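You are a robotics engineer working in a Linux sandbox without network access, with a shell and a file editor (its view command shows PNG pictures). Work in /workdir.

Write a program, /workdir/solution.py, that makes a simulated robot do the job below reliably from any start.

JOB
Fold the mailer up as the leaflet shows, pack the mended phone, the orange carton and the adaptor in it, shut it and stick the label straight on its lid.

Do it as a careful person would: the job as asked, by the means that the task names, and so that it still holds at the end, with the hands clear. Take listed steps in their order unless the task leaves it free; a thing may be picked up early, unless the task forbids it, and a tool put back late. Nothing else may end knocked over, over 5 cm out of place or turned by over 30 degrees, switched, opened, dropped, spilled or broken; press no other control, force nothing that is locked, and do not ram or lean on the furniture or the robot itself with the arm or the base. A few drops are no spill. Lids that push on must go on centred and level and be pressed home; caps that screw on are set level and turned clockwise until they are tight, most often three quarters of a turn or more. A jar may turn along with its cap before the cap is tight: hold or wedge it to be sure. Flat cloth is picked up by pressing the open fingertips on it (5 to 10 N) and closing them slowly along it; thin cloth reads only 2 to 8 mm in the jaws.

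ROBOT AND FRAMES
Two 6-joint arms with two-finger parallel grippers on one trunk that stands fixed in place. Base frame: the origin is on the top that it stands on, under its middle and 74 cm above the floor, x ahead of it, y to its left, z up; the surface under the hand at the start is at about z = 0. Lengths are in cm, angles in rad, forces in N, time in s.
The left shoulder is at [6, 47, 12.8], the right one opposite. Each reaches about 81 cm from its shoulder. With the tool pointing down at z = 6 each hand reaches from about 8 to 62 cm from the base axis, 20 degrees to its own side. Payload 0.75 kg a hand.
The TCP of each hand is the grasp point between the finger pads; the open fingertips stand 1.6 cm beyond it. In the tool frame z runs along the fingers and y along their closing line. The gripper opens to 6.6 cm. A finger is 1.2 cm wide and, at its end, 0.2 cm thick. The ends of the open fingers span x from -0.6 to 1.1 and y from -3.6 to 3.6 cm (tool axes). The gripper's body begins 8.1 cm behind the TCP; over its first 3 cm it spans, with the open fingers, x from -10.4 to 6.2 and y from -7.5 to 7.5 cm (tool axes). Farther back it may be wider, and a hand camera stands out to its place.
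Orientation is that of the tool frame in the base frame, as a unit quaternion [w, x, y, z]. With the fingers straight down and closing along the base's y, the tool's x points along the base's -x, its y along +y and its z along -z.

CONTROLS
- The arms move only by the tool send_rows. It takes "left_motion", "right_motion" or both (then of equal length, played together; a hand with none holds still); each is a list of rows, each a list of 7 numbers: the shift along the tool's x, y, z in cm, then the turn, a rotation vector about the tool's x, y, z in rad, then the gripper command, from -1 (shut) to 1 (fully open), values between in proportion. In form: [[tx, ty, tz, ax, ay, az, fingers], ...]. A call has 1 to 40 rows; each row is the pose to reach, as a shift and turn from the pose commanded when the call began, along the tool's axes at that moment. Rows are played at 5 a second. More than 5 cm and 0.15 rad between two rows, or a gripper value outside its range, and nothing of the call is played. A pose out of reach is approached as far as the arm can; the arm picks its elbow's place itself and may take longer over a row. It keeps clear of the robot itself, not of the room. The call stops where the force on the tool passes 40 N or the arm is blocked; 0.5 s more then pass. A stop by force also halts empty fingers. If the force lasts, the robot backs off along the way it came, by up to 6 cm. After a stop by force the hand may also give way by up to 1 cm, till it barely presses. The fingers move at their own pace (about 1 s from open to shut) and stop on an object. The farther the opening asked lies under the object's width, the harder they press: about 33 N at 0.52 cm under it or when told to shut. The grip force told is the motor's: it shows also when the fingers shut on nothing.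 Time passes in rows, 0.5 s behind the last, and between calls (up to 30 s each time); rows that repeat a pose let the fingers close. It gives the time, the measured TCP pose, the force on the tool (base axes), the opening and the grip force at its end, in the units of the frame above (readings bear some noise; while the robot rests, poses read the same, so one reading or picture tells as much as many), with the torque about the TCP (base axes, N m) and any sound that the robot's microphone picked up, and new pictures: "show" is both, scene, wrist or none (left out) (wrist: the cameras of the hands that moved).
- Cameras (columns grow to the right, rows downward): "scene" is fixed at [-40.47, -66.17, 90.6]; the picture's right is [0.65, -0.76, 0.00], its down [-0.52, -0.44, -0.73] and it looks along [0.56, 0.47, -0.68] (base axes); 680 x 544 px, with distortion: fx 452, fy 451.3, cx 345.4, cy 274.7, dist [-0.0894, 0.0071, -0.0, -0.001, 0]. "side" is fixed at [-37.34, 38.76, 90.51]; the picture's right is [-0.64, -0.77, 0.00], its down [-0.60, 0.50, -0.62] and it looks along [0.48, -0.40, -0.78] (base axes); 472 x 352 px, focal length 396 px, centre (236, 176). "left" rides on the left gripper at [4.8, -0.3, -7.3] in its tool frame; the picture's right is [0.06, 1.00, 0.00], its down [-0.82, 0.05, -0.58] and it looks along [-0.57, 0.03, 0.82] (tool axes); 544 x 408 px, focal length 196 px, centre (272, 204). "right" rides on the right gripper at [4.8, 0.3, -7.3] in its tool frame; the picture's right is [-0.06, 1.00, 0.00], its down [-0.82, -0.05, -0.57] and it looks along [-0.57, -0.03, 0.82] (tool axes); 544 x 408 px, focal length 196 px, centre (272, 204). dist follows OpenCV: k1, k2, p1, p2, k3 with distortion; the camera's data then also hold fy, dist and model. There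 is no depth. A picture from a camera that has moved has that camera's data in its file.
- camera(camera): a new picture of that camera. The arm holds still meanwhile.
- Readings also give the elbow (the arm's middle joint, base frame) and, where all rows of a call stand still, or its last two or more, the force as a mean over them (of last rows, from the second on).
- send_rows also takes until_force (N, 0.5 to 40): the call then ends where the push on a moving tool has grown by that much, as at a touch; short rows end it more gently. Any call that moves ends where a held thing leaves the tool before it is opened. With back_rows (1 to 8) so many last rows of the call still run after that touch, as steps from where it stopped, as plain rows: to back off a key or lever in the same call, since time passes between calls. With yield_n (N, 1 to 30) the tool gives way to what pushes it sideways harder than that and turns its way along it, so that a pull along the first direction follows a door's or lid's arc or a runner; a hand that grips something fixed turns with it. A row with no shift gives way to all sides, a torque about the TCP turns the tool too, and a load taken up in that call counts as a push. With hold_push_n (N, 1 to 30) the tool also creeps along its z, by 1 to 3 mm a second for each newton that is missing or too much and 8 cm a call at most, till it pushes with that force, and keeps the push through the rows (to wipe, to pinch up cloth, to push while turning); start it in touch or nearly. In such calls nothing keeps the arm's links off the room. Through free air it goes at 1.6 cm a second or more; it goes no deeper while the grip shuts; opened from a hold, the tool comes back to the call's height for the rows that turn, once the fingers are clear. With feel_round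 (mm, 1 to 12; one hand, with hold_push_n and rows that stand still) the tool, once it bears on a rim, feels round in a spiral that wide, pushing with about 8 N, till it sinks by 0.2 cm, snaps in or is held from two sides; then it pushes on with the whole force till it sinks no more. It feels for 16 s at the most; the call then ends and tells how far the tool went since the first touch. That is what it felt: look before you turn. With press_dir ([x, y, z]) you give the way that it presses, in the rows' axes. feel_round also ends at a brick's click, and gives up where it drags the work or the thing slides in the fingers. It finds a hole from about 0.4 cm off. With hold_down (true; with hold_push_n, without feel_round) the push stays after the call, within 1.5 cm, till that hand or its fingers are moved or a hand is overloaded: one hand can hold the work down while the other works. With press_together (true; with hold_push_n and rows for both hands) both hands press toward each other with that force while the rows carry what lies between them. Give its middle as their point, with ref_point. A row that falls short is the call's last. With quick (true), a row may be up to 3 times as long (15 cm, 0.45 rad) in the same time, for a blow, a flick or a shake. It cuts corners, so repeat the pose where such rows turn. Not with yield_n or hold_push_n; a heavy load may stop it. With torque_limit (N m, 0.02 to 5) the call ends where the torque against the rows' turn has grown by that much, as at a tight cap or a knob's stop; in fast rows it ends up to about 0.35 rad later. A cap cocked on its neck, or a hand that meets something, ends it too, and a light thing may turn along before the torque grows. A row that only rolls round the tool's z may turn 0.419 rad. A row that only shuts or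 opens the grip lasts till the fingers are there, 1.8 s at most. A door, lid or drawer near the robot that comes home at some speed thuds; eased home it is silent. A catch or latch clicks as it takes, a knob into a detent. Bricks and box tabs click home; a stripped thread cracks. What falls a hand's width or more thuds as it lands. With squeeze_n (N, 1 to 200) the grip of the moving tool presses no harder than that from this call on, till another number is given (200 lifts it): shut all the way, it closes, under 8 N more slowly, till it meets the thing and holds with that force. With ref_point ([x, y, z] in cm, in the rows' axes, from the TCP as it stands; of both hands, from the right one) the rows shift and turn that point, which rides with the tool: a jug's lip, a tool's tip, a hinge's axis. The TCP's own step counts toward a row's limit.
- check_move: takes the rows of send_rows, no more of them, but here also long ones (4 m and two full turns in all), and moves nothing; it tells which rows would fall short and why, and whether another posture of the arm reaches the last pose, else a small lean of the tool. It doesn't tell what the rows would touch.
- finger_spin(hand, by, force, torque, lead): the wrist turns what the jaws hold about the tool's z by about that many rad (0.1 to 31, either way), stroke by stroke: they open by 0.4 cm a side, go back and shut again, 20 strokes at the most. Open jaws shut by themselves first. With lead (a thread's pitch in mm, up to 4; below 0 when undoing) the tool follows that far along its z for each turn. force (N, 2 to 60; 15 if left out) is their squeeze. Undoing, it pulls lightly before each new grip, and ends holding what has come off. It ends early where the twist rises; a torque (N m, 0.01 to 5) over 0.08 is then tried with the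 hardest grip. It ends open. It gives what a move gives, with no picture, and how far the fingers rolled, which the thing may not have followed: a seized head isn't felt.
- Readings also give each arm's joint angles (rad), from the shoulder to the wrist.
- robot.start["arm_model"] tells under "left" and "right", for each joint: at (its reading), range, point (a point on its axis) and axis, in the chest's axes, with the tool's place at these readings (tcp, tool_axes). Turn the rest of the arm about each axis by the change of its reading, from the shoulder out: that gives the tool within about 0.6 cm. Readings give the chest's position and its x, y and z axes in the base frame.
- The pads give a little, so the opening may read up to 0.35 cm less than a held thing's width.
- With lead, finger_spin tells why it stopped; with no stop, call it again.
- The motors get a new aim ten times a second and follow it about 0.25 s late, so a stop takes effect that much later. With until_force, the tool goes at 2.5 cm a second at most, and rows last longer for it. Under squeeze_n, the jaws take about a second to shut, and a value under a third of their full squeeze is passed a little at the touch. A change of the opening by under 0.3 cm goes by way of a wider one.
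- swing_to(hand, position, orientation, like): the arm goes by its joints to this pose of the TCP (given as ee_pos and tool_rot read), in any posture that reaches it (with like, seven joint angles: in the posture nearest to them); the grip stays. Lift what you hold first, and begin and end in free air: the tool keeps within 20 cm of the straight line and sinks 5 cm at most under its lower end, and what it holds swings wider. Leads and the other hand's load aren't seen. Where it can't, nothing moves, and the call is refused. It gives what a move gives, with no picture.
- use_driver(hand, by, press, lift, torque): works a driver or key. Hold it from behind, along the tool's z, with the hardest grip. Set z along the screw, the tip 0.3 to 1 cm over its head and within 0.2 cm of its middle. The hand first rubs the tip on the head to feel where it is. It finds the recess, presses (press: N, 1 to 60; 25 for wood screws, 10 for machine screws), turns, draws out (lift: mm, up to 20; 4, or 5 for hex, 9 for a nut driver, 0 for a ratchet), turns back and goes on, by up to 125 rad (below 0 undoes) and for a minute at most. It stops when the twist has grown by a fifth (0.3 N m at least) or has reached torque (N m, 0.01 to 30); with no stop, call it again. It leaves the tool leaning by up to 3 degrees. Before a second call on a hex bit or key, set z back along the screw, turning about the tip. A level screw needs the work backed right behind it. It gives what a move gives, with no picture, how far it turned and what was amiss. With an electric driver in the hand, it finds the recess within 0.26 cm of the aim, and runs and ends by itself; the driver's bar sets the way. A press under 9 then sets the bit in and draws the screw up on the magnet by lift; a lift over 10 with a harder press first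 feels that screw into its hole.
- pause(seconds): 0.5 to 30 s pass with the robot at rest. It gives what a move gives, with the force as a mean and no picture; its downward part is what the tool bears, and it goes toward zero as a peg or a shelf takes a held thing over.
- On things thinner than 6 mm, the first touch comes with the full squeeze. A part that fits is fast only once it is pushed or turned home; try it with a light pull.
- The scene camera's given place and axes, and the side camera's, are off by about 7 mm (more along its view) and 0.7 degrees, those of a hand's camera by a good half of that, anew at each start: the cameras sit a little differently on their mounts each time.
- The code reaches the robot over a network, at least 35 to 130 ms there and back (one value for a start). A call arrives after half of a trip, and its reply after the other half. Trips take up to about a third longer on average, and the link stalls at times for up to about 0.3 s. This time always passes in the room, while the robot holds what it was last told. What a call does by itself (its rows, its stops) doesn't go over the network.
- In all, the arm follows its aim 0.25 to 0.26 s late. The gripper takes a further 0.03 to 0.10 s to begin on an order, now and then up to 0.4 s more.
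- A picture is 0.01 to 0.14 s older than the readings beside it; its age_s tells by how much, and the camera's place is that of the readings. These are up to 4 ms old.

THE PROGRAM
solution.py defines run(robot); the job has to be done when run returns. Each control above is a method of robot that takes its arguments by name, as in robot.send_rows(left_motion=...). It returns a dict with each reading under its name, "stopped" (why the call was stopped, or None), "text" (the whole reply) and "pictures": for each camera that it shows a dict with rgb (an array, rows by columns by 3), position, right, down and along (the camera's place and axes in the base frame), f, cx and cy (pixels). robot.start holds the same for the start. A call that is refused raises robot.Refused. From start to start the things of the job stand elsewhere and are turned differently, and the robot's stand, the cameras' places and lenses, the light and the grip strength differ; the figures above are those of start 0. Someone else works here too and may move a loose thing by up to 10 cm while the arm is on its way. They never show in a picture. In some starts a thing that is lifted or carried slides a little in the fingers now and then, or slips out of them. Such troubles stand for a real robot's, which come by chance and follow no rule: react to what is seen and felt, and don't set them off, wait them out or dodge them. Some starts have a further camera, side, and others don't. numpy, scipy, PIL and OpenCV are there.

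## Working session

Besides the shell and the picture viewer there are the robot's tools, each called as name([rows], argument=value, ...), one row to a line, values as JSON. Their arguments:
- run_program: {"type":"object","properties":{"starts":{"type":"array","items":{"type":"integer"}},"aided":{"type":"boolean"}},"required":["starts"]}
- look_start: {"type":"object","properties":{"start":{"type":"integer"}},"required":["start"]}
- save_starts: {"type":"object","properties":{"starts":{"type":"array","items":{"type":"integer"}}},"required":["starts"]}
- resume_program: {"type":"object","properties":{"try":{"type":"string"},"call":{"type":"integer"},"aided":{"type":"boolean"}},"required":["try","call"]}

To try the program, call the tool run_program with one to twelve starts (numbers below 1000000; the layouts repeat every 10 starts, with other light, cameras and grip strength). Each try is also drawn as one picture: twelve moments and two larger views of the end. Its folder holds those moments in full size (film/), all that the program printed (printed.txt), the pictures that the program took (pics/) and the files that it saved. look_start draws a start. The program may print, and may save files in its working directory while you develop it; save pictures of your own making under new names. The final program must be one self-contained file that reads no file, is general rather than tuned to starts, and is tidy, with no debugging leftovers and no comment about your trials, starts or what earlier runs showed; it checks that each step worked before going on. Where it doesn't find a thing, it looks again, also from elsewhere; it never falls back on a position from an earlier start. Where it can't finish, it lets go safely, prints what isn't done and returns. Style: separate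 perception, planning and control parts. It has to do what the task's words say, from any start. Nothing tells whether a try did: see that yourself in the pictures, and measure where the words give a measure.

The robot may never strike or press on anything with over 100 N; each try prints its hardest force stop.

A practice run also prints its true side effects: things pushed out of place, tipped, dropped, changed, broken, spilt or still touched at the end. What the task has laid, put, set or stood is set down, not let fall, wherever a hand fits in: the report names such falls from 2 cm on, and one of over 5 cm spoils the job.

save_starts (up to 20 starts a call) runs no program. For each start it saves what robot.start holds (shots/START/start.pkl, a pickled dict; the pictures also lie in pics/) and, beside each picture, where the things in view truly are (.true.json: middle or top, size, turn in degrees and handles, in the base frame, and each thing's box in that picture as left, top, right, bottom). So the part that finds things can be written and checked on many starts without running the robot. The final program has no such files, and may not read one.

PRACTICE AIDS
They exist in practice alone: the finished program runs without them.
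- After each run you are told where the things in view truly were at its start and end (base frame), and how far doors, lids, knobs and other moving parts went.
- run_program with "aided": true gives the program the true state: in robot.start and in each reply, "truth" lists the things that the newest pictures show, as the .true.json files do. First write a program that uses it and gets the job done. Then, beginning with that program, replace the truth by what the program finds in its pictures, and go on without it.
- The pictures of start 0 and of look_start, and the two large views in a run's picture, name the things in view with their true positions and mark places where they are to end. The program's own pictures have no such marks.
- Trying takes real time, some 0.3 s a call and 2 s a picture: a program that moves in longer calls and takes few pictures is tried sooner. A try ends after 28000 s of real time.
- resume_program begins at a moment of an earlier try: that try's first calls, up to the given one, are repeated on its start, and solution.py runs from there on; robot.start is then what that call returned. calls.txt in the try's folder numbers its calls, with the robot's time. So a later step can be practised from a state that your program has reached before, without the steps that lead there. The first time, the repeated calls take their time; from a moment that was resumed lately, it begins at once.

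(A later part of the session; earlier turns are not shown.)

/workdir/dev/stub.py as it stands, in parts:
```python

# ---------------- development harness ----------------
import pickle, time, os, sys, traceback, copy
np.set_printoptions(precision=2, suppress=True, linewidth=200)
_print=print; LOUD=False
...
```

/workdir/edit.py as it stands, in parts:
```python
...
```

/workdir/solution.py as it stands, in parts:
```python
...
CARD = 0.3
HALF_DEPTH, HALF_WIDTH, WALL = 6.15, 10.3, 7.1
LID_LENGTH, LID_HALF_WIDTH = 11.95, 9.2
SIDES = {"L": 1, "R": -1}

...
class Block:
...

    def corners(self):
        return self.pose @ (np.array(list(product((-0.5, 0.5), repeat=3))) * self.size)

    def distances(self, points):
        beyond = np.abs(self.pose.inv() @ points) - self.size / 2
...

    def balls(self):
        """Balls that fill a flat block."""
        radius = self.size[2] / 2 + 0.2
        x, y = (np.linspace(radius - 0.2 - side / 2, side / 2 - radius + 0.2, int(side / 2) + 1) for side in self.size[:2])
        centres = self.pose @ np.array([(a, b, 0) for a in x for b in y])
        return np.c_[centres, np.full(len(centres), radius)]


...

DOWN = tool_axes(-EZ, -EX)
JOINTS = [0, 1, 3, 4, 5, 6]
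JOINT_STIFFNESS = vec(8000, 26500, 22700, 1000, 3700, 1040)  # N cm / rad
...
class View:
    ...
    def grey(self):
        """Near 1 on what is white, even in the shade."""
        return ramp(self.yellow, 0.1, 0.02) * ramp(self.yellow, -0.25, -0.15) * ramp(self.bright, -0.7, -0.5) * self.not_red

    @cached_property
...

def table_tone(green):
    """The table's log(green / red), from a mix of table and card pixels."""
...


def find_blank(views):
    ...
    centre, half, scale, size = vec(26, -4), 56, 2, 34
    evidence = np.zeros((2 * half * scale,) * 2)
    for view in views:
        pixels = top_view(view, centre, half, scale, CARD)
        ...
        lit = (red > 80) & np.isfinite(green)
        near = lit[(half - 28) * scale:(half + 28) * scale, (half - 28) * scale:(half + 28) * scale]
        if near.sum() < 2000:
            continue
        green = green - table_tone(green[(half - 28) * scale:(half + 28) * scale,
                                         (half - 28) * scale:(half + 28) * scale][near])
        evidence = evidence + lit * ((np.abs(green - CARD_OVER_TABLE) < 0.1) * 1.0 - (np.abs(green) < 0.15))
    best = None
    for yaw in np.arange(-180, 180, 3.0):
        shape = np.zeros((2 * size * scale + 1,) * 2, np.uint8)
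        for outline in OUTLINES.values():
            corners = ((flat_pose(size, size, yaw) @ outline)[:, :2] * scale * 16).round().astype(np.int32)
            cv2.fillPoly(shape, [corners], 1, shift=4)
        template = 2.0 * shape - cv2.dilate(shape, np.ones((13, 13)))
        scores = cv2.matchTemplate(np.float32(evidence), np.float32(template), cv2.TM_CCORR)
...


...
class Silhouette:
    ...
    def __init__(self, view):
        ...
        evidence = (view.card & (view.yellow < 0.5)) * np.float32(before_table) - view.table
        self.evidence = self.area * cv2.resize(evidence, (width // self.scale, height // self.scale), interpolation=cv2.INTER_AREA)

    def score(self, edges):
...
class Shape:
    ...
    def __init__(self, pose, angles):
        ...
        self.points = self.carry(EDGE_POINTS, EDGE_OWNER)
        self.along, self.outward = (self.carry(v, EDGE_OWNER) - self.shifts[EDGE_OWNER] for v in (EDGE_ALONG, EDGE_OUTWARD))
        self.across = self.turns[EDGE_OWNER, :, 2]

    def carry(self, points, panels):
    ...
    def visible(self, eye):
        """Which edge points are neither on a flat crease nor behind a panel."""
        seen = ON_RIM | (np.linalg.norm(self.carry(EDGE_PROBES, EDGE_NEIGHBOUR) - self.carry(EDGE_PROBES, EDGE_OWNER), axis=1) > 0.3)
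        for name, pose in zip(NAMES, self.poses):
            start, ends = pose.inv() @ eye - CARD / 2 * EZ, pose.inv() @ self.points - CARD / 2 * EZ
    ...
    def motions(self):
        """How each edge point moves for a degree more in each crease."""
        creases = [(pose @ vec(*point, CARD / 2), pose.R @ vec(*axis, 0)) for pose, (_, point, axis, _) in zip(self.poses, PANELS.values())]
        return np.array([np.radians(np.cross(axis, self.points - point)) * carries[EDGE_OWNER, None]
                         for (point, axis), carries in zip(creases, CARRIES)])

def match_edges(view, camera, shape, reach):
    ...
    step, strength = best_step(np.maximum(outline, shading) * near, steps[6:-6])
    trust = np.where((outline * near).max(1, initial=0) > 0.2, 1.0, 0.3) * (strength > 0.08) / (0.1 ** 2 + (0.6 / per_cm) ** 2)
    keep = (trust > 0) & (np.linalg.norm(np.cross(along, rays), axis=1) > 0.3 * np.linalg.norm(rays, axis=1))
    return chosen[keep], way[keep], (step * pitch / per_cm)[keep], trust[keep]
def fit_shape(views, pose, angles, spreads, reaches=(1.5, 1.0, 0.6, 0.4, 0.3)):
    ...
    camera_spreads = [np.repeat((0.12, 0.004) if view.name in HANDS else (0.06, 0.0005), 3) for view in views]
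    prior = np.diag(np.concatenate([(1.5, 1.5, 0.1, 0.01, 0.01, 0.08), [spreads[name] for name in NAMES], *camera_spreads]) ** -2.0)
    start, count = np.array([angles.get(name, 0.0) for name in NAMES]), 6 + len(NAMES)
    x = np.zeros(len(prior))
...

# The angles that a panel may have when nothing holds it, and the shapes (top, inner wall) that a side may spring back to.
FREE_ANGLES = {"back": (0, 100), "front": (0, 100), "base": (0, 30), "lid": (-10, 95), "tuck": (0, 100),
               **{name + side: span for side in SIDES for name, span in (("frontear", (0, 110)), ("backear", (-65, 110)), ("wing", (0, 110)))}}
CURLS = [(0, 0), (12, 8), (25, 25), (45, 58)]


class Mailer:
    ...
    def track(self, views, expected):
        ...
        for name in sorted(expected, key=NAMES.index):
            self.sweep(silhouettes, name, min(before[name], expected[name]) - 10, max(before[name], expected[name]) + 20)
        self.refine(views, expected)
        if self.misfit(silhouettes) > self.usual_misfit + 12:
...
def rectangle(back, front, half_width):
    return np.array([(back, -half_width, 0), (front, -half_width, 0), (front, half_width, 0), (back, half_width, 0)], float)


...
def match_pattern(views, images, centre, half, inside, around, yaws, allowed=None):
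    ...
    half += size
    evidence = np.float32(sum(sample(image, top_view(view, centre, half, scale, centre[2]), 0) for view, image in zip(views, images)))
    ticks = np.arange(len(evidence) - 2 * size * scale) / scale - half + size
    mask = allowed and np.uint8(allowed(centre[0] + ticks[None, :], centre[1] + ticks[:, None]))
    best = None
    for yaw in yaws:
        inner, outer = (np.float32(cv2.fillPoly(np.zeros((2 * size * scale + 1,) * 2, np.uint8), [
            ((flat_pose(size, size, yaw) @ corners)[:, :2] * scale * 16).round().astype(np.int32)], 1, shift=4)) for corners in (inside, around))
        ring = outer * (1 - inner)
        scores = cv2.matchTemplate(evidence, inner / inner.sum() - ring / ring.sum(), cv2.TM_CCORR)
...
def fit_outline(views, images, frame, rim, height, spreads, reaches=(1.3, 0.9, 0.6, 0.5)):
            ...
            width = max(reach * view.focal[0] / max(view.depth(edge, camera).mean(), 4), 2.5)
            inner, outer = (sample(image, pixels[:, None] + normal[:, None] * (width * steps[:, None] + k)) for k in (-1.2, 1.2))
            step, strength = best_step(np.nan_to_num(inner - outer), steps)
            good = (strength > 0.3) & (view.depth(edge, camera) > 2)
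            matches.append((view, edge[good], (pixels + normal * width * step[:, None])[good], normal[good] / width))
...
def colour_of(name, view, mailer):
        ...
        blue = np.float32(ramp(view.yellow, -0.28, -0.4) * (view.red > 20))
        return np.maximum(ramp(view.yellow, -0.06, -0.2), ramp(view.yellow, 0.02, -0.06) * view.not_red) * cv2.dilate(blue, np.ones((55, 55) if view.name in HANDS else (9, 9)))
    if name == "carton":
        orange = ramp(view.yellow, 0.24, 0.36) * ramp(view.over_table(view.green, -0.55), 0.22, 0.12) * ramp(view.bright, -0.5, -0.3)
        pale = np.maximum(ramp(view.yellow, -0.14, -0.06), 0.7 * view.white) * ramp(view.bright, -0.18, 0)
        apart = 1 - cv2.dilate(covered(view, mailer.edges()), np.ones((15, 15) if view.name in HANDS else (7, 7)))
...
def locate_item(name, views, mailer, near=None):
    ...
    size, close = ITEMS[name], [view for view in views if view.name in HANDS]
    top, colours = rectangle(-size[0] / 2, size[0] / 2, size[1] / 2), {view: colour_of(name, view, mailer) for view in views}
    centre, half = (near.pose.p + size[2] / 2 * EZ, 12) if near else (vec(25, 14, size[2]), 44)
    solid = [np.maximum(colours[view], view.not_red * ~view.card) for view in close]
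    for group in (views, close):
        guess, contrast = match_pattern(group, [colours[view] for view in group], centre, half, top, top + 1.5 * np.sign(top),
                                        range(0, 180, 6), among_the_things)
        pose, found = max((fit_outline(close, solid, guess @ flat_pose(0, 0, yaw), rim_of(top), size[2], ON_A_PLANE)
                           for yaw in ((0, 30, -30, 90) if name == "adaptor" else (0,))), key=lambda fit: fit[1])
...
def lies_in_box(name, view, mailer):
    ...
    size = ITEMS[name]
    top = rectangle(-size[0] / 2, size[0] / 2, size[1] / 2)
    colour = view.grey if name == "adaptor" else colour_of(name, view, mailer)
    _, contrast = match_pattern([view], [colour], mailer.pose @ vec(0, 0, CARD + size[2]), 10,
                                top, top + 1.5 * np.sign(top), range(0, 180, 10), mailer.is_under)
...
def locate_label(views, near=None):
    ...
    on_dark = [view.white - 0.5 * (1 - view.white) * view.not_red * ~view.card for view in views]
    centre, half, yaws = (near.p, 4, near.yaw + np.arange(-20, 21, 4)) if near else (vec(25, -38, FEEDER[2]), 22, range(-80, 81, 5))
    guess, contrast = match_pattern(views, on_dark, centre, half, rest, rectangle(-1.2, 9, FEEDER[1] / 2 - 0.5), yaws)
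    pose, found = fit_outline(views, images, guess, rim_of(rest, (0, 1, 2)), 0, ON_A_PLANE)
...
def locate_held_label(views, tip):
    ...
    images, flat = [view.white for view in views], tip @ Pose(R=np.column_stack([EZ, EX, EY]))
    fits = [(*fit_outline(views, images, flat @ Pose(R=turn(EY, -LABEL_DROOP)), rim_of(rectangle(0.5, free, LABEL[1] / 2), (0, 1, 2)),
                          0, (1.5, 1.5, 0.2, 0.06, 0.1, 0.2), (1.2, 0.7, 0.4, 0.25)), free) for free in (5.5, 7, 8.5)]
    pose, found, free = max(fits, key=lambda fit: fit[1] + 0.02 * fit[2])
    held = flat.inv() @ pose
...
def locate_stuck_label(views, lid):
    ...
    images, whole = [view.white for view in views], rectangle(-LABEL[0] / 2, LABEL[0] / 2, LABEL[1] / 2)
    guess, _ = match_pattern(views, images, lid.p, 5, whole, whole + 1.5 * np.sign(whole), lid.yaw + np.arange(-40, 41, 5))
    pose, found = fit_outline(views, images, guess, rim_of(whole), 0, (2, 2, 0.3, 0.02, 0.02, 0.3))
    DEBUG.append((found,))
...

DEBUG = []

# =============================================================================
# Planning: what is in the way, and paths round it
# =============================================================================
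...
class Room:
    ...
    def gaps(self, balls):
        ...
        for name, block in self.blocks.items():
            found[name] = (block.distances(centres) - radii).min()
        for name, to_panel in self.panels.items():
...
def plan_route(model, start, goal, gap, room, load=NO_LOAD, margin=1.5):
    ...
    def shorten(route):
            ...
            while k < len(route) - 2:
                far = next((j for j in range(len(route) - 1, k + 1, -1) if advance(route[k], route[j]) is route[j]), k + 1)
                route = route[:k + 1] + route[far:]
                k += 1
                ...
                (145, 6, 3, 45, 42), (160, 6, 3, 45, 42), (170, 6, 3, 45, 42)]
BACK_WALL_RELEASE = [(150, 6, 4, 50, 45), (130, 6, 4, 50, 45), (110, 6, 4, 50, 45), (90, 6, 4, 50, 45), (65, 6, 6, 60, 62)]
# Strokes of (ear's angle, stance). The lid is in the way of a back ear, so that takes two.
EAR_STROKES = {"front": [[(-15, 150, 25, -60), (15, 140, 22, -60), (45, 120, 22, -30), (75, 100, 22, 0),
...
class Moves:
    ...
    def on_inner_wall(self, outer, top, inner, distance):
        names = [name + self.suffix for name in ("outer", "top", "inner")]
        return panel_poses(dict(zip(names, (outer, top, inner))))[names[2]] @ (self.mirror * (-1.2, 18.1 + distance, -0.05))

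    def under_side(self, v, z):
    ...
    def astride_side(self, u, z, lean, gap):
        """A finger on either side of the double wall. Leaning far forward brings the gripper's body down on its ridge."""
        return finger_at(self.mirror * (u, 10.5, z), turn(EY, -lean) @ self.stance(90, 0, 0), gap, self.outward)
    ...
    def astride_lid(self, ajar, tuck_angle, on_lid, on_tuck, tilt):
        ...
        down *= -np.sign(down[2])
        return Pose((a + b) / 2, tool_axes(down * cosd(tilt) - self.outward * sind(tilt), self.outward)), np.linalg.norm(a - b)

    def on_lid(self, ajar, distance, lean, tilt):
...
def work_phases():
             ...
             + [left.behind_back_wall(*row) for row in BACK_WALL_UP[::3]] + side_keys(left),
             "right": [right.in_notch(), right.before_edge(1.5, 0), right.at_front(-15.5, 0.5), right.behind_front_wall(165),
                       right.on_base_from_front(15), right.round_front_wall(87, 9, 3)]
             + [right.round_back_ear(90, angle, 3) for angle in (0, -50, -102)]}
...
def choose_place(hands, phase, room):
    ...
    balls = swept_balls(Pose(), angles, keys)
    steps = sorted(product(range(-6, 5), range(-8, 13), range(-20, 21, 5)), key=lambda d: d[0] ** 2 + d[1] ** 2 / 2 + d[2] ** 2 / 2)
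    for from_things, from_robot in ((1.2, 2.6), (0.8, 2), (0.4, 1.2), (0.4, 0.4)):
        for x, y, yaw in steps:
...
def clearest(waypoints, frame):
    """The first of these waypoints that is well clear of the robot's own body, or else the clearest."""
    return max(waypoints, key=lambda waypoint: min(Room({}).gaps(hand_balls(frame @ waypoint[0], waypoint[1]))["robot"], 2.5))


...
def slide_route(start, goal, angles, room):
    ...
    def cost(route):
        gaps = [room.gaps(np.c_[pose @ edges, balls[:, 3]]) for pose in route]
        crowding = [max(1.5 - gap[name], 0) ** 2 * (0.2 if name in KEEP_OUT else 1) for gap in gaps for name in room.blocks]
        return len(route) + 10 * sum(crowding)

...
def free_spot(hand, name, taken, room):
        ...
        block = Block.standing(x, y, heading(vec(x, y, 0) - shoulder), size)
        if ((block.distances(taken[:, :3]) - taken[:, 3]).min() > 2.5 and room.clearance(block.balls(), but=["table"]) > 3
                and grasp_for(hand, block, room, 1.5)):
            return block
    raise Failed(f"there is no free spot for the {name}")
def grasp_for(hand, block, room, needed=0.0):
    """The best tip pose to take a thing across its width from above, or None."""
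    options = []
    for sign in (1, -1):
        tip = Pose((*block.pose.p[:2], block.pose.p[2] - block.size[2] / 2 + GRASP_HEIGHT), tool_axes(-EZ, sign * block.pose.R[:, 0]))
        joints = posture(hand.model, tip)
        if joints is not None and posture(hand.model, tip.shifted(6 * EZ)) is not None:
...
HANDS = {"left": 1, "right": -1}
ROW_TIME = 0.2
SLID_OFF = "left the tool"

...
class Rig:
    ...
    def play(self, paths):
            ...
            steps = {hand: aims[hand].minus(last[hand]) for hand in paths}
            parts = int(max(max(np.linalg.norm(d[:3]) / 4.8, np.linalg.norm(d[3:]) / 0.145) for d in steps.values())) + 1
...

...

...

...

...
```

```bash
cd /workdir && cp -r src src_v3 && cat > /tmp/tidy.py <<'EOF'
exec(open('/workdir/edit.py').read())
sub('10','''HALF_DEPTH, HALF_WIDTH, WALL = 6.15, 10.3, 7.1
LID_LENGTH, LID_HALF_WIDTH = 11.95, 9.2
''','''HALF_DEPTH, HALF_WIDTH = 6.15, 10.3
''')
sub('10','DOWN = tool_axes(-EZ, -EX)\n','')
sub('10','''    def corners(self):
        return self.pose @ (np.array(list(product((-0.5, 0.5), repeat=3))) * self.size)

''','')
sub('10','''        x, y = (np.linspace(radius - 0.2 - side / 2, side / 2 - radius + 0.2, int(side / 2) + 1) for side in self.size[:2])
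''','''        x, y = (np.linspace(radius - 0.2 - side / 2, side / 2 - radius + 0.2, int(side / 2) + 1)
                for side in self.size[:2])
''')
sub('20','''        return ramp(self.yellow, 0.1, 0.02) * ramp(self.yellow, -0.25, -0.15) * ramp(self.bright, -0.7, -0.5) * self.not_red
''','''        colourless = ramp(self.yellow, 0.1, 0.02) * ramp(self.yellow, -0.25, -0.15)
        return colourless * ramp(self.bright, -0.7, -0.5) * self.not_red
''')
sub('20','''        near = lit[(half - 28) * scale:(half + 28) * scale, (half - 28) * scale:(half + 28) * scale]
        if near.sum() < 2000:
            continue
        green = green - table_tone(green[(half - 28) * scale:(half + 28) * scale,
                                         (half - 28) * scale:(half + 28) * scale][near])
''','''        if lit[middle].sum() < 2000:
            continue
        green = green - table_tone(green[middle][lit[middle]])
''')
sub('20','''    evidence = np.zeros((2 * half * scale,) * 2)
''','''    evidence, middle = np.zeros((2 * half * scale,) * 2), (slice((half - 28) * scale, (half + 28) * scale),) * 2
''')
sub('25','''        self.evidence = self.area * cv2.resize(evidence, (width // self.scale, height // self.scale), interpolation=cv2.INTER_AREA)
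''','''        size = (width // self.scale, height // self.scale)
        self.evidence = self.area * cv2.resize(evidence, size, interpolation=cv2.INTER_AREA)
''')
sub('25','''        self.along, self.outward = (self.carry(v, EDGE_OWNER) - self.shifts[EDGE_OWNER] for v in (EDGE_ALONG, EDGE_OUTWARD))
''','''        self.along, self.outward = (self.carry(v, EDGE_OWNER) - self.shifts[EDGE_OWNER]
                                    for v in (EDGE_ALONG, EDGE_OUTWARD))
''')
sub('25','''        seen = ON_RIM | (np.linalg.norm(self.carry(EDGE_PROBES, EDGE_NEIGHBOUR) - self.carry(EDGE_PROBES, EDGE_OWNER), axis=1) > 0.3)
''','''        bend = self.carry(EDGE_PROBES, EDGE_NEIGHBOUR) - self.carry(EDGE_PROBES, EDGE_OWNER)
        seen = ON_RIM | (np.linalg.norm(bend, axis=1) > 0.3)
''')
sub('25','''        creases = [(pose @ vec(*point, CARD / 2), pose.R @ vec(*axis, 0)) for pose, (_, point, axis, _) in zip(self.poses, PANELS.values())]
''','''        creases = [(pose @ vec(*point, CARD / 2), pose.R @ vec(*axis, 0))
                   for pose, (_, point, axis, _) in zip(self.poses, PANELS.values())]
''')
sub('25','''    trust = np.where((outline * near).max(1, initial=0) > 0.2, 1.0, 0.3) * (strength > 0.08) / (0.1 ** 2 + (0.6 / per_cm) ** 2)
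''','''    before_table = (outline * near).max(1, initial=0) > 0.2
    trust = np.where(before_table, 1.0, 0.3) * (strength > 0.08) / (0.1 ** 2 + (0.6 / per_cm) ** 2)
''')
sub('25','''    prior = np.diag(np.concatenate([(1.5, 1.5, 0.1, 0.01, 0.01, 0.08), [spreads[name] for name in NAMES], *camera_spreads]) ** -2.0)
''','''    pose_spreads = (1.5, 1.5, 0.1, 0.01, 0.01, 0.08)
    prior = np.diag(np.concatenate([pose_spreads, [spreads[name] for name in NAMES], *camera_spreads]) ** -2.0)
''')
sub('25','''# The angles that a panel may have when nothing holds it, and the shapes (top, inner wall) that a side may spring back to.
''','''# The angles that a panel may have when nothing holds it.
''')
sub('25','''               **{name + side: span for side in SIDES for name, span in (("frontear", (0, 110)), ("backear", (-65, 110)), ("wing", (0, 110)))}}
''','''               **{name + side: span for side in SIDES
                  for name, span in (("frontear", (0, 110)), ("backear", (-65, 110)), ("wing", (0, 110)))}}
# The shapes (top, inner wall) that a side may spring back to.
''')
sub('25','''            self.sweep(silhouettes, name, min(before[name], expected[name]) - 10, max(before[name], expected[name]) + 20)
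''','''            low, high = sorted((before[name], expected[name]))
            self.sweep(silhouettes, name, low - 10, high + 20)
''')
sub('27','''    return np.array([(back, -half_width, 0), (front, -half_width, 0), (front, half_width, 0), (back, half_width, 0)], float)
''','''    return vec((back, -half_width, 0), (front, -half_width, 0), (front, half_width, 0), (back, half_width, 0))
''')
sub('27','''    evidence = np.float32(sum(sample(image, top_view(view, centre, half, scale, centre[2]), 0) for view, image in zip(views, images)))
''','''    evidence = np.float32(sum(sample(image, top_view(view, centre, half, scale, centre[2]), 0)
                              for view, image in zip(views, images)))
''')
sub('27','''        inner, outer = (np.float32(cv2.fillPoly(np.zeros((2 * size * scale + 1,) * 2, np.uint8), [
            ((flat_pose(size, size, yaw) @ corners)[:, :2] * scale * 16).round().astype(np.int32)], 1, shift=4)) for corners in (inside, around))
''','''        inner, outer = (np.float32(stencil([corners], yaw, size, scale)) for corners in (inside, around))
''')
sub('20','''        shape = np.zeros((2 * size * scale + 1,) * 2, np.uint8)
        for outline in OUTLINES.values():
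            corners = ((flat_pose(size, size, yaw) @ outline)[:, :2] * scale * 16).round().astype(np.int32)
            cv2.fillPoly(shape, [corners], 1, shift=4)
''','''        shape = stencil(OUTLINES.values(), yaw, size, scale)
''')
sub('20','''def table_tone(green):''','''def stencil(outlines, yaw, half, scale):
    """A square picture of flat shapes, turned about its middle."""
    image = np.zeros((2 * half * scale + 1,) * 2, np.uint8)
    for outline in outlines:
        corners = ((flat_pose(half, half, yaw) @ outline)[:, :2] * scale * 16).round().astype(np.int32)
        cv2.fillPoly(image, [corners], 1, shift=4)
    return image


def table_tone(green):''')
sub('27','''            inner, outer = (sample(image, pixels[:, None] + normal[:, None] * (width * steps[:, None] + k)) for k in (-1.2, 1.2))
''','''            inner, outer = (sample(image, pixels[:, None] + normal[:, None] * (width * steps[:, None] + k))
                            for k in (-1.2, 1.2))
''')
sub('27','''        return np.maximum(ramp(view.yellow, -0.06, -0.2), ramp(view.yellow, 0.02, -0.06) * view.not_red) * cv2.dilate(blue, np.ones((55, 55) if view.name in HANDS else (9, 9)))
''','''        near_blue = cv2.dilate(blue, np.ones((55, 55) if view.name in HANDS else (9, 9)))
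        return np.maximum(ramp(view.yellow, -0.06, -0.2), ramp(view.yellow, 0.02, -0.06) * view.not_red) * near_blue
''')
sub('27','''        orange = ramp(view.yellow, 0.24, 0.36) * ramp(view.over_table(view.green, -0.55), 0.22, 0.12) * ramp(view.bright, -0.5, -0.3)
''','''        green = view.over_table(view.green, -0.55)
        orange = ramp(view.yellow, 0.24, 0.36) * ramp(green, 0.22, 0.12) * ramp(view.bright, -0.5, -0.3)
''')
sub('27','''    top, colours = rectangle(-size[0] / 2, size[0] / 2, size[1] / 2), {view: colour_of(name, view, mailer) for view in views}
''','''    top = rectangle(-size[0] / 2, size[0] / 2, size[1] / 2)
    colours = {view: colour_of(name, view, mailer) for view in views}
''')
sub('27','''        guess, contrast = match_pattern(group, [colours[view] for view in group], centre, half, top, top + 1.5 * np.sign(top),
                                        range(0, 180, 6), among_the_things)
''','''        guess, contrast = match_pattern(group, [colours[view] for view in group], centre, half,
                                        top, top + 1.5 * np.sign(top), range(0, 180, 6), among_the_things)
''')
sub('27','''    centre, half, yaws = (near.p, 4, near.yaw + np.arange(-20, 21, 4)) if near else (vec(25, -38, FEEDER[2]), 22, range(-80, 81, 5))
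''','''    if near:
        centre, half, yaws = near.p, 4, near.yaw + np.arange(-20, 21, 4)
    else:
        centre, half, yaws = vec(25, -38, FEEDER[2]), 22, range(-80, 81, 5)
''')
sub('27','''    fits = [(*fit_outline(views, images, flat @ Pose(R=turn(EY, -LABEL_DROOP)), rim_of(rectangle(0.5, free, LABEL[1] / 2), (0, 1, 2)),
                          0, (1.5, 1.5, 0.2, 0.06, 0.1, 0.2), (1.2, 0.7, 0.4, 0.25)), free) for free in (5.5, 7, 8.5)]
''','''    drooping, spreads = flat @ Pose(R=turn(EY, -LABEL_DROOP)), (1.5, 1.5, 0.2, 0.06, 0.1, 0.2)
    fits = [(*fit_outline(views, images, drooping, rim_of(rectangle(0.5, free, LABEL[1] / 2), (0, 1, 2)),
                          0, spreads, (1.2, 0.7, 0.4, 0.25)), free) for free in (5.5, 7, 8.5)]
''')
sub('27','''    guess, _ = match_pattern(views, images, lid.p, 5, whole, whole + 1.5 * np.sign(whole), lid.yaw + np.arange(-40, 41, 5))
''','''    yaws = lid.yaw + np.arange(-40, 41, 5)
    guess, _ = match_pattern(views, images, lid.p, 5, whole, whole + 1.5 * np.sign(whole), yaws)
''')
sub('27','''

DEBUG = []
''','''
''')
sub('30','''                far = next((j for j in range(len(route) - 1, k + 1, -1) if advance(route[k], route[j]) is route[j]), k + 1)
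''','''                later = range(len(route) - 1, k + 1, -1)
                far = next((j for j in later if advance(route[k], route[j]) is route[j]), k + 1)
''')
sub('35','''(110, 6, 4, 50, 45), (90, 6, 4, 50, 45), (65, 6, 6, 60, 62)]''','''(110, 6, 4, 50, 45), (90, 6, 4, 50, 45),
                     (65, 6, 6, 60, 62)]''')
sub('35','''        return panel_poses(dict(zip(names, (outer, top, inner))))[names[2]] @ (self.mirror * (-1.2, 18.1 + distance, -0.05))
''','''        wall = panel_poses(dict(zip(names, (outer, top, inner))))[names[2]]
        return wall @ (self.mirror * (-1.2, 18.1 + distance, -0.05))
''')
sub('35','''"""A finger on either side of the double wall. Leaning far forward brings the gripper's body down on its ridge."""''','''"""A finger on either side of the double wall. Leaning far brings the gripper's body down on its ridge."""''')
sub('35','''        return Pose((a + b) / 2, tool_axes(down * cosd(tilt) - self.outward * sind(tilt), self.outward)), np.linalg.norm(a - b)
''','''        axes = tool_axes(down * cosd(tilt) - self.outward * sind(tilt), self.outward)
        return Pose((a + b) / 2, axes), np.linalg.norm(a - b)
''')
sub('35','''right.at_front(-15.5, 0.5), right.behind_front_wall(165),
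                       right.on_base_from_front(15),''','''right.at_front(-15.5, 0.5),
                       right.behind_front_wall(165), right.on_base_from_front(15),''')
sub('35','''range(-20, 21, 5)), key=lambda d:''','''range(-20, 21, 5)),
                   key=lambda d:''')
sub('35','''    return max(waypoints, key=lambda waypoint: min(Room({}).gaps(hand_balls(frame @ waypoint[0], waypoint[1]))["robot"], 2.5))
''','''    def clearance(waypoint):
        return min(Room({}).gaps(hand_balls(frame @ waypoint[0], waypoint[1]))["robot"], 2.5)

    return max(waypoints, key=clearance)
''')
sub('35','''(0.2 if name in KEEP_OUT else 1) for gap in gaps''','''(0.2 if name in KEEP_OUT else 1)
                    for gap in gaps''')
sub('35','''        if ((block.distances(taken[:, :3]) - taken[:, 3]).min() > 2.5 and room.clearance(block.balls(), but=["table"]) > 3
                and grasp_for(hand, block, room, 1.5)):
''','''        if (block.gap_to(taken) > 2.5 and room.clearance(block.balls(), but=["table"]) > 3
                and grasp_for(hand, block, room, 1.5)):
''')
sub('10','''    def balls(self):
        """Balls that fill''','''    def gap_to(self, balls):
        """How far the nearest of these balls (x, y, z, radius) is from the block."""
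        return (self.distances(balls[:, :3]) - balls[:, 3]).min()

    def balls(self):
        """Balls that fill''')
sub('30','found[name] = (block.distances(centres) - radii).min()','found[name] = block.gap_to(balls)')
sub('50','(self.block(name).distances(taken[:, :3]) - taken[:, 3]).min() < 1.5','self.block(name).gap_to(taken) < 1.5')
sub('35','''    options = []
    for sign in (1, -1):
        tip = Pose((*block.pose.p[:2], block.pose.p[2] - block.size[2] / 2 + GRASP_HEIGHT), tool_axes(-EZ, sign * block.pose.R[:, 0]))
''','''    options, height = [], block.pose.p[2] - block.size[2] / 2 + GRASP_HEIGHT
    for sign in (1, -1):
        tip = Pose((*block.pose.p[:2], height), tool_axes(-EZ, sign * block.pose.R[:, 0]))
''')
sub('40','''            parts = int(max(max(np.linalg.norm(d[:3]) / 4.8, np.linalg.norm(d[3:]) / 0.145) for d in steps.values())) + 1
''','''            parts = 1 + int(max(max(np.linalg.norm(d[:3]) / LONGEST_STEP, np.linalg.norm(d[3:]) / WIDEST_TURN)
                                for d in steps.values()))
''')
sub('40','ROW_TIME = 0.2\n','ROW_TIME, LONGEST_STEP, WIDEST_TURN = 0.2, 4.8, 0.145\n')
sub('40','''                step = to_tool @ hand.aim
                motion.append([*step.p.tolist(), *logm(step.R).tolist(), float(np.clip(2 * hand.gap / FULL_OPENING - 1, -1, 1))])
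''','''                step, fingers = to_tool @ hand.aim, float(np.clip(2 * hand.gap / FULL_OPENING - 1, -1, 1))
                motion.append([*step.p.tolist(), *logm(step.R).tolist(), fingers])
''')
sub('50','''            for move in (lambda: self.stay(hand, hand.gap if len(hand.load) else max(hand.gap, hand.opening + 1), np.zeros(3)),
                         lambda: self.draw_back(hand, 5, 0.5), lambda: self.park(hand)):
''','''            gap = hand.gap if len(hand.load) else max(hand.gap, hand.opening + 1)
            for move in (partial(self.stay, hand, gap, np.zeros(3)), partial(self.draw_back, hand, 5, 0.5),
                         partial(self.park, hand)):
''')
sub('50','''partial(self.fold_wing, hand), lambda: angle(''','''partial(self.fold_wing, hand),
                    lambda: angle(''')
sub('50','''        def place(phase, move):''','''        def item(name):
            return f"pack the {name}", partial(self.pack, name), lambda: name in self.packed

        def place(phase, move):''')
sub('50','''                *[(f"pack the {name}", partial(self.pack, name), lambda name=name: name in self.packed) for name in ITEMS],
''','''                *map(item, ITEMS),
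''')
sub('50','''                self.set_down(free_spot(self.left, self.carried, np.c_[self.mailer.edges(), np.ones(len(EDGE_POINTS))], self.room(self.left)))
            if len(self.right.load):
                self.travel(self.right, self.right.moves.with_label(-1, 7, 42), self.label)
                self.right.load = NO_LOAD
                self.go(self.right, *[self.right.moves.with_label(-1, 1, 42, gap) for gap in (0, 3)], speed=3, frame=self.label)
''','''                taken = np.c_[self.mailer.edges(), np.ones(len(EDGE_POINTS))]
                self.set_down(free_spot(self.left, self.carried, taken, self.room(self.left)))
            if len(self.right.load):
                at = self.right.moves.with_label
                self.travel(self.right, at(-1, 7, 42), self.label)
                self.right.load = NO_LOAD
                self.go(self.right, at(-1, 1, 42), at(-1, 1, 42, 3), speed=3, frame=self.label)
''')
sub('50','''            views, centre = [], Pose((np.clip(blank.p[0], 18, 26), hand.side * np.clip(hand.side * blank.p[1], -6, 10), 0))
''','''            centre = Pose((np.clip(blank.p[0], 18, 26), hand.side * np.clip(hand.side * blank.p[1], -6, 10), 0))
            views = []
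''')
sub('50','''        taken = np.vstack([swept_balls(places[name], *each[1:]) for name, each in self.phases.items()]
                          + [swept_balls(pose, {}, {"left": [self.left.moves.in_notch()]}) for pose in [self.mailer.pose] + route])
''','''        dragging = {"left": [self.left.moves.in_notch()]}
        taken = np.vstack([swept_balls(places[name], *each[1:]) for name, each in self.phases.items()]
                          + [swept_balls(pose, {}, dragging) for pose in [self.mailer.pose] + route])
''')
sub('50','''for k in range(1, 5)], edge(1.5, floor, 0.35 * top), speed=10)''','''for k in range(1, 5)],
                    edge(1.5, floor, 0.35 * top), speed=10)''')
sub('50','''moves.at_front(-15.5, 2), moves.at_front(-15.5, 7),
                moves.at_front(-12, 13), speed=12)''','''moves.at_front(-15.5, 2),
                moves.at_front(-15.5, 7), moves.at_front(-12, 13), speed=12)''')
sub('50','''backed(round_ear(88, -30, 3), 6), backed(round_ear(88, 0, 3), 8), speed=10)''','''backed(round_ear(88, -30, 3), 6),
                backed(round_ear(88, 0, 3), 8), speed=10)''')
sub('50','''backed(moves.regaining_side(outer), 6), *map(''','''backed(moves.regaining_side(outer), 6),
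                    *map(''')
sub('50','''self.mailer.lock(**{"outer" + s: 90, "top" + s: 86, "inner" + s: 93, "frontear" + s: 90, "backear" + s: 90})''','''self.mailer.lock(**{"outer" + s: 90, "top" + s: 86, "inner" + s: 93,
                                    "frontear" + s: 90, "backear" + s: 90})''')
sub('50','''"""Comes down over a thing by stages, with a look at each. Gives the grasp, or None if it has to start afresh."""''','''"""Comes down over a thing by stages, with a look at each. Gives the grasp, or None to start afresh."""''')
sub('50','''        self.go(hand, *[moves.astride_lid(*row) for a, b in zip(LID_DOWN, LID_DOWN[1:]) for row in np.linspace(a, b, 4)[1:]], speed=6)
''','''        rows = [row for a, b in zip(LID_DOWN, LID_DOWN[1:]) for row in np.linspace(a, b, 4)[1:]]
        self.go(hand, *[moves.astride_lid(*row) for row in rows], speed=6)
''')
sub('50','''at(5, out + 1, 0.2, 2), at(5, out + 3.5, 1.3, 2), speed=3)''','''at(5, out + 1, 0.2, 2),
                at(5, out + 3.5, 1.3, 2), speed=3)''')
EOF
python3 /tmp/tidy.py; sed -i 's/^# ---------------- development harness ----------------$/&\nDEBUG=[]/' dev/stub.py; sed -i 's/^np.set_printoptions/DEBUG=[]\n&/' off.py
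cat > mkfinal.sh <<'EOF'
#!/bin/sh
cd /workdir; python3 - <<'PY'
import glob,re
parts=['\n'.join(l for l in open(f).read().split('\n') if 'DEBUG' not in l).strip('\n') for f in sorted(glob.glob('src/[0-5]*.py'))]
open('solution.py','w').write('\n\n\n'.join(parts)+'\n')
PY
python3 -c "exec(open('solution.py').read())"; python3 unused.py
EOF
./mkfinal.sh; awk 'length>120' solution.py; grep -n -i "start [0-9]\|trial\|debug\|truth\|run[s]* show" solution.py; wc solution.py; python3 - <<'EOF'
import re
s=open('/workdir/solution.py').read()
print('triple blanks',len(re.findall(r'\n\n\n\n',s)))
EOF
```

```text
unused: ['run', '__matmul__', '_']
long lines: []
  2534  14595 122591 solution.py
triple blanks 0
```

```bash
cd /workdir && cat > /tmp/eq.py <<'EOF'
import sys,glob,pickle,hashlib
src=''.join(open(f).read() for f in sorted(glob.glob(f'/workdir/{sys.argv[1]}/[0-5]*.py')))+open('/workdir/dev/stub.py').read()
exec(src); print=_print
def show(r):
    if isinstance(r,Pose): return np.r_[r.p,r.yaw].round(3)
    if isinstance(r,Block): return show(r.pose)
    if isinstance(r,tuple): return [show(x) for x in r]
    return r if r is None else np.round(r,3)
for f in sorted(glob.glob('/workdir/runs/127_start214/obs_*.pkl')):
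    kind=f.split('_')[-1][:-4]
    if kind=='track' and int(f.split('_')[-2])%7: continue
    d=unplain(pickle.load(open(f,'rb'))); m=Mailer(); m.__dict__.update(d['mailer'])
    if kind=='track': m.track(d['views'],*d['args']); r=(m.pose,list(m.angles.values()))
    elif kind.startswith('item'): r=locate_item(kind[4:],d['views'],m,*d['args'])
    elif kind=='label': r=locate_label(d['views'],*d['args'])
    elif kind=='held': r=locate_held_label(d['views'],*d['args'])
    else: continue
    print(f[-20:],show(r))
S=pickle.load(open('/workdir/shots/2/start.pkl','rb')); print(show(find_blank([View(p,n) for n,p in S['pictures'].items()])))
EOF
export OMP_NUM_THREADS=1 OPENBLAS_NUM_THREADS=1; python3 /tmp/eq.py src > /tmp/eq1.txt 2>&1 & python3 /tmp/eq.py src_v3 > /tmp/eq2.txt 2>&1; wait; wc -l /tmp/eq1.txt; diff /tmp/eq1.txt /tmp/eq2.txt && echo same; tail -3 /tmp/eq1.txt | cut -c1-200; python3 dry.py 2 5
```

```text
30 /tmp/eq1.txt
same
14/obs_0532_held.pkl [np.float64(6.328), array([0.06, 0.  , 0.  , 0.  ])]
4/obs_0574_track.pkl [array([27.56,  2.74,  0.  ,  0.2 ]), array([ 0.  , 84.25, 91.  , 90.  , 88.  , 90.  , 86.  , 93.  , 90.  , 90.  , 90.  , 90.  , 86.  , 93.  , 90.  , 90.  , 90.  ])]
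[ 20.   -5.5   0.  -12. ]
2 OK M [20. -5.] -12 F [ 24. -47.] 12 ['ad', 'nudge-ca'] 14s take the label/r-trunk -1.5 || 
3 OK M [17. -6.] -11 F [ 26. -46.] 21 ['ad'] 14s  || 
4 OK M [18. -6.] 0 F [ 29. -34.] 0 ['ph', 'ad', 'nudge-ca'] 17s  || 
```

```bash
cd /workdir && cp solution.py final_v2.py && cp dry.py /tmp/dry_bg.py && (OMP_NUM_THREADS=1 OPENBLAS_NUM_THREADS=1 nohup nice python3 /tmp/dry_bg.py 100 190 > /tmp/d2.txt 2>&1 &) ; sleep 2; grep -c "" solution.py
```

```text
2534
```

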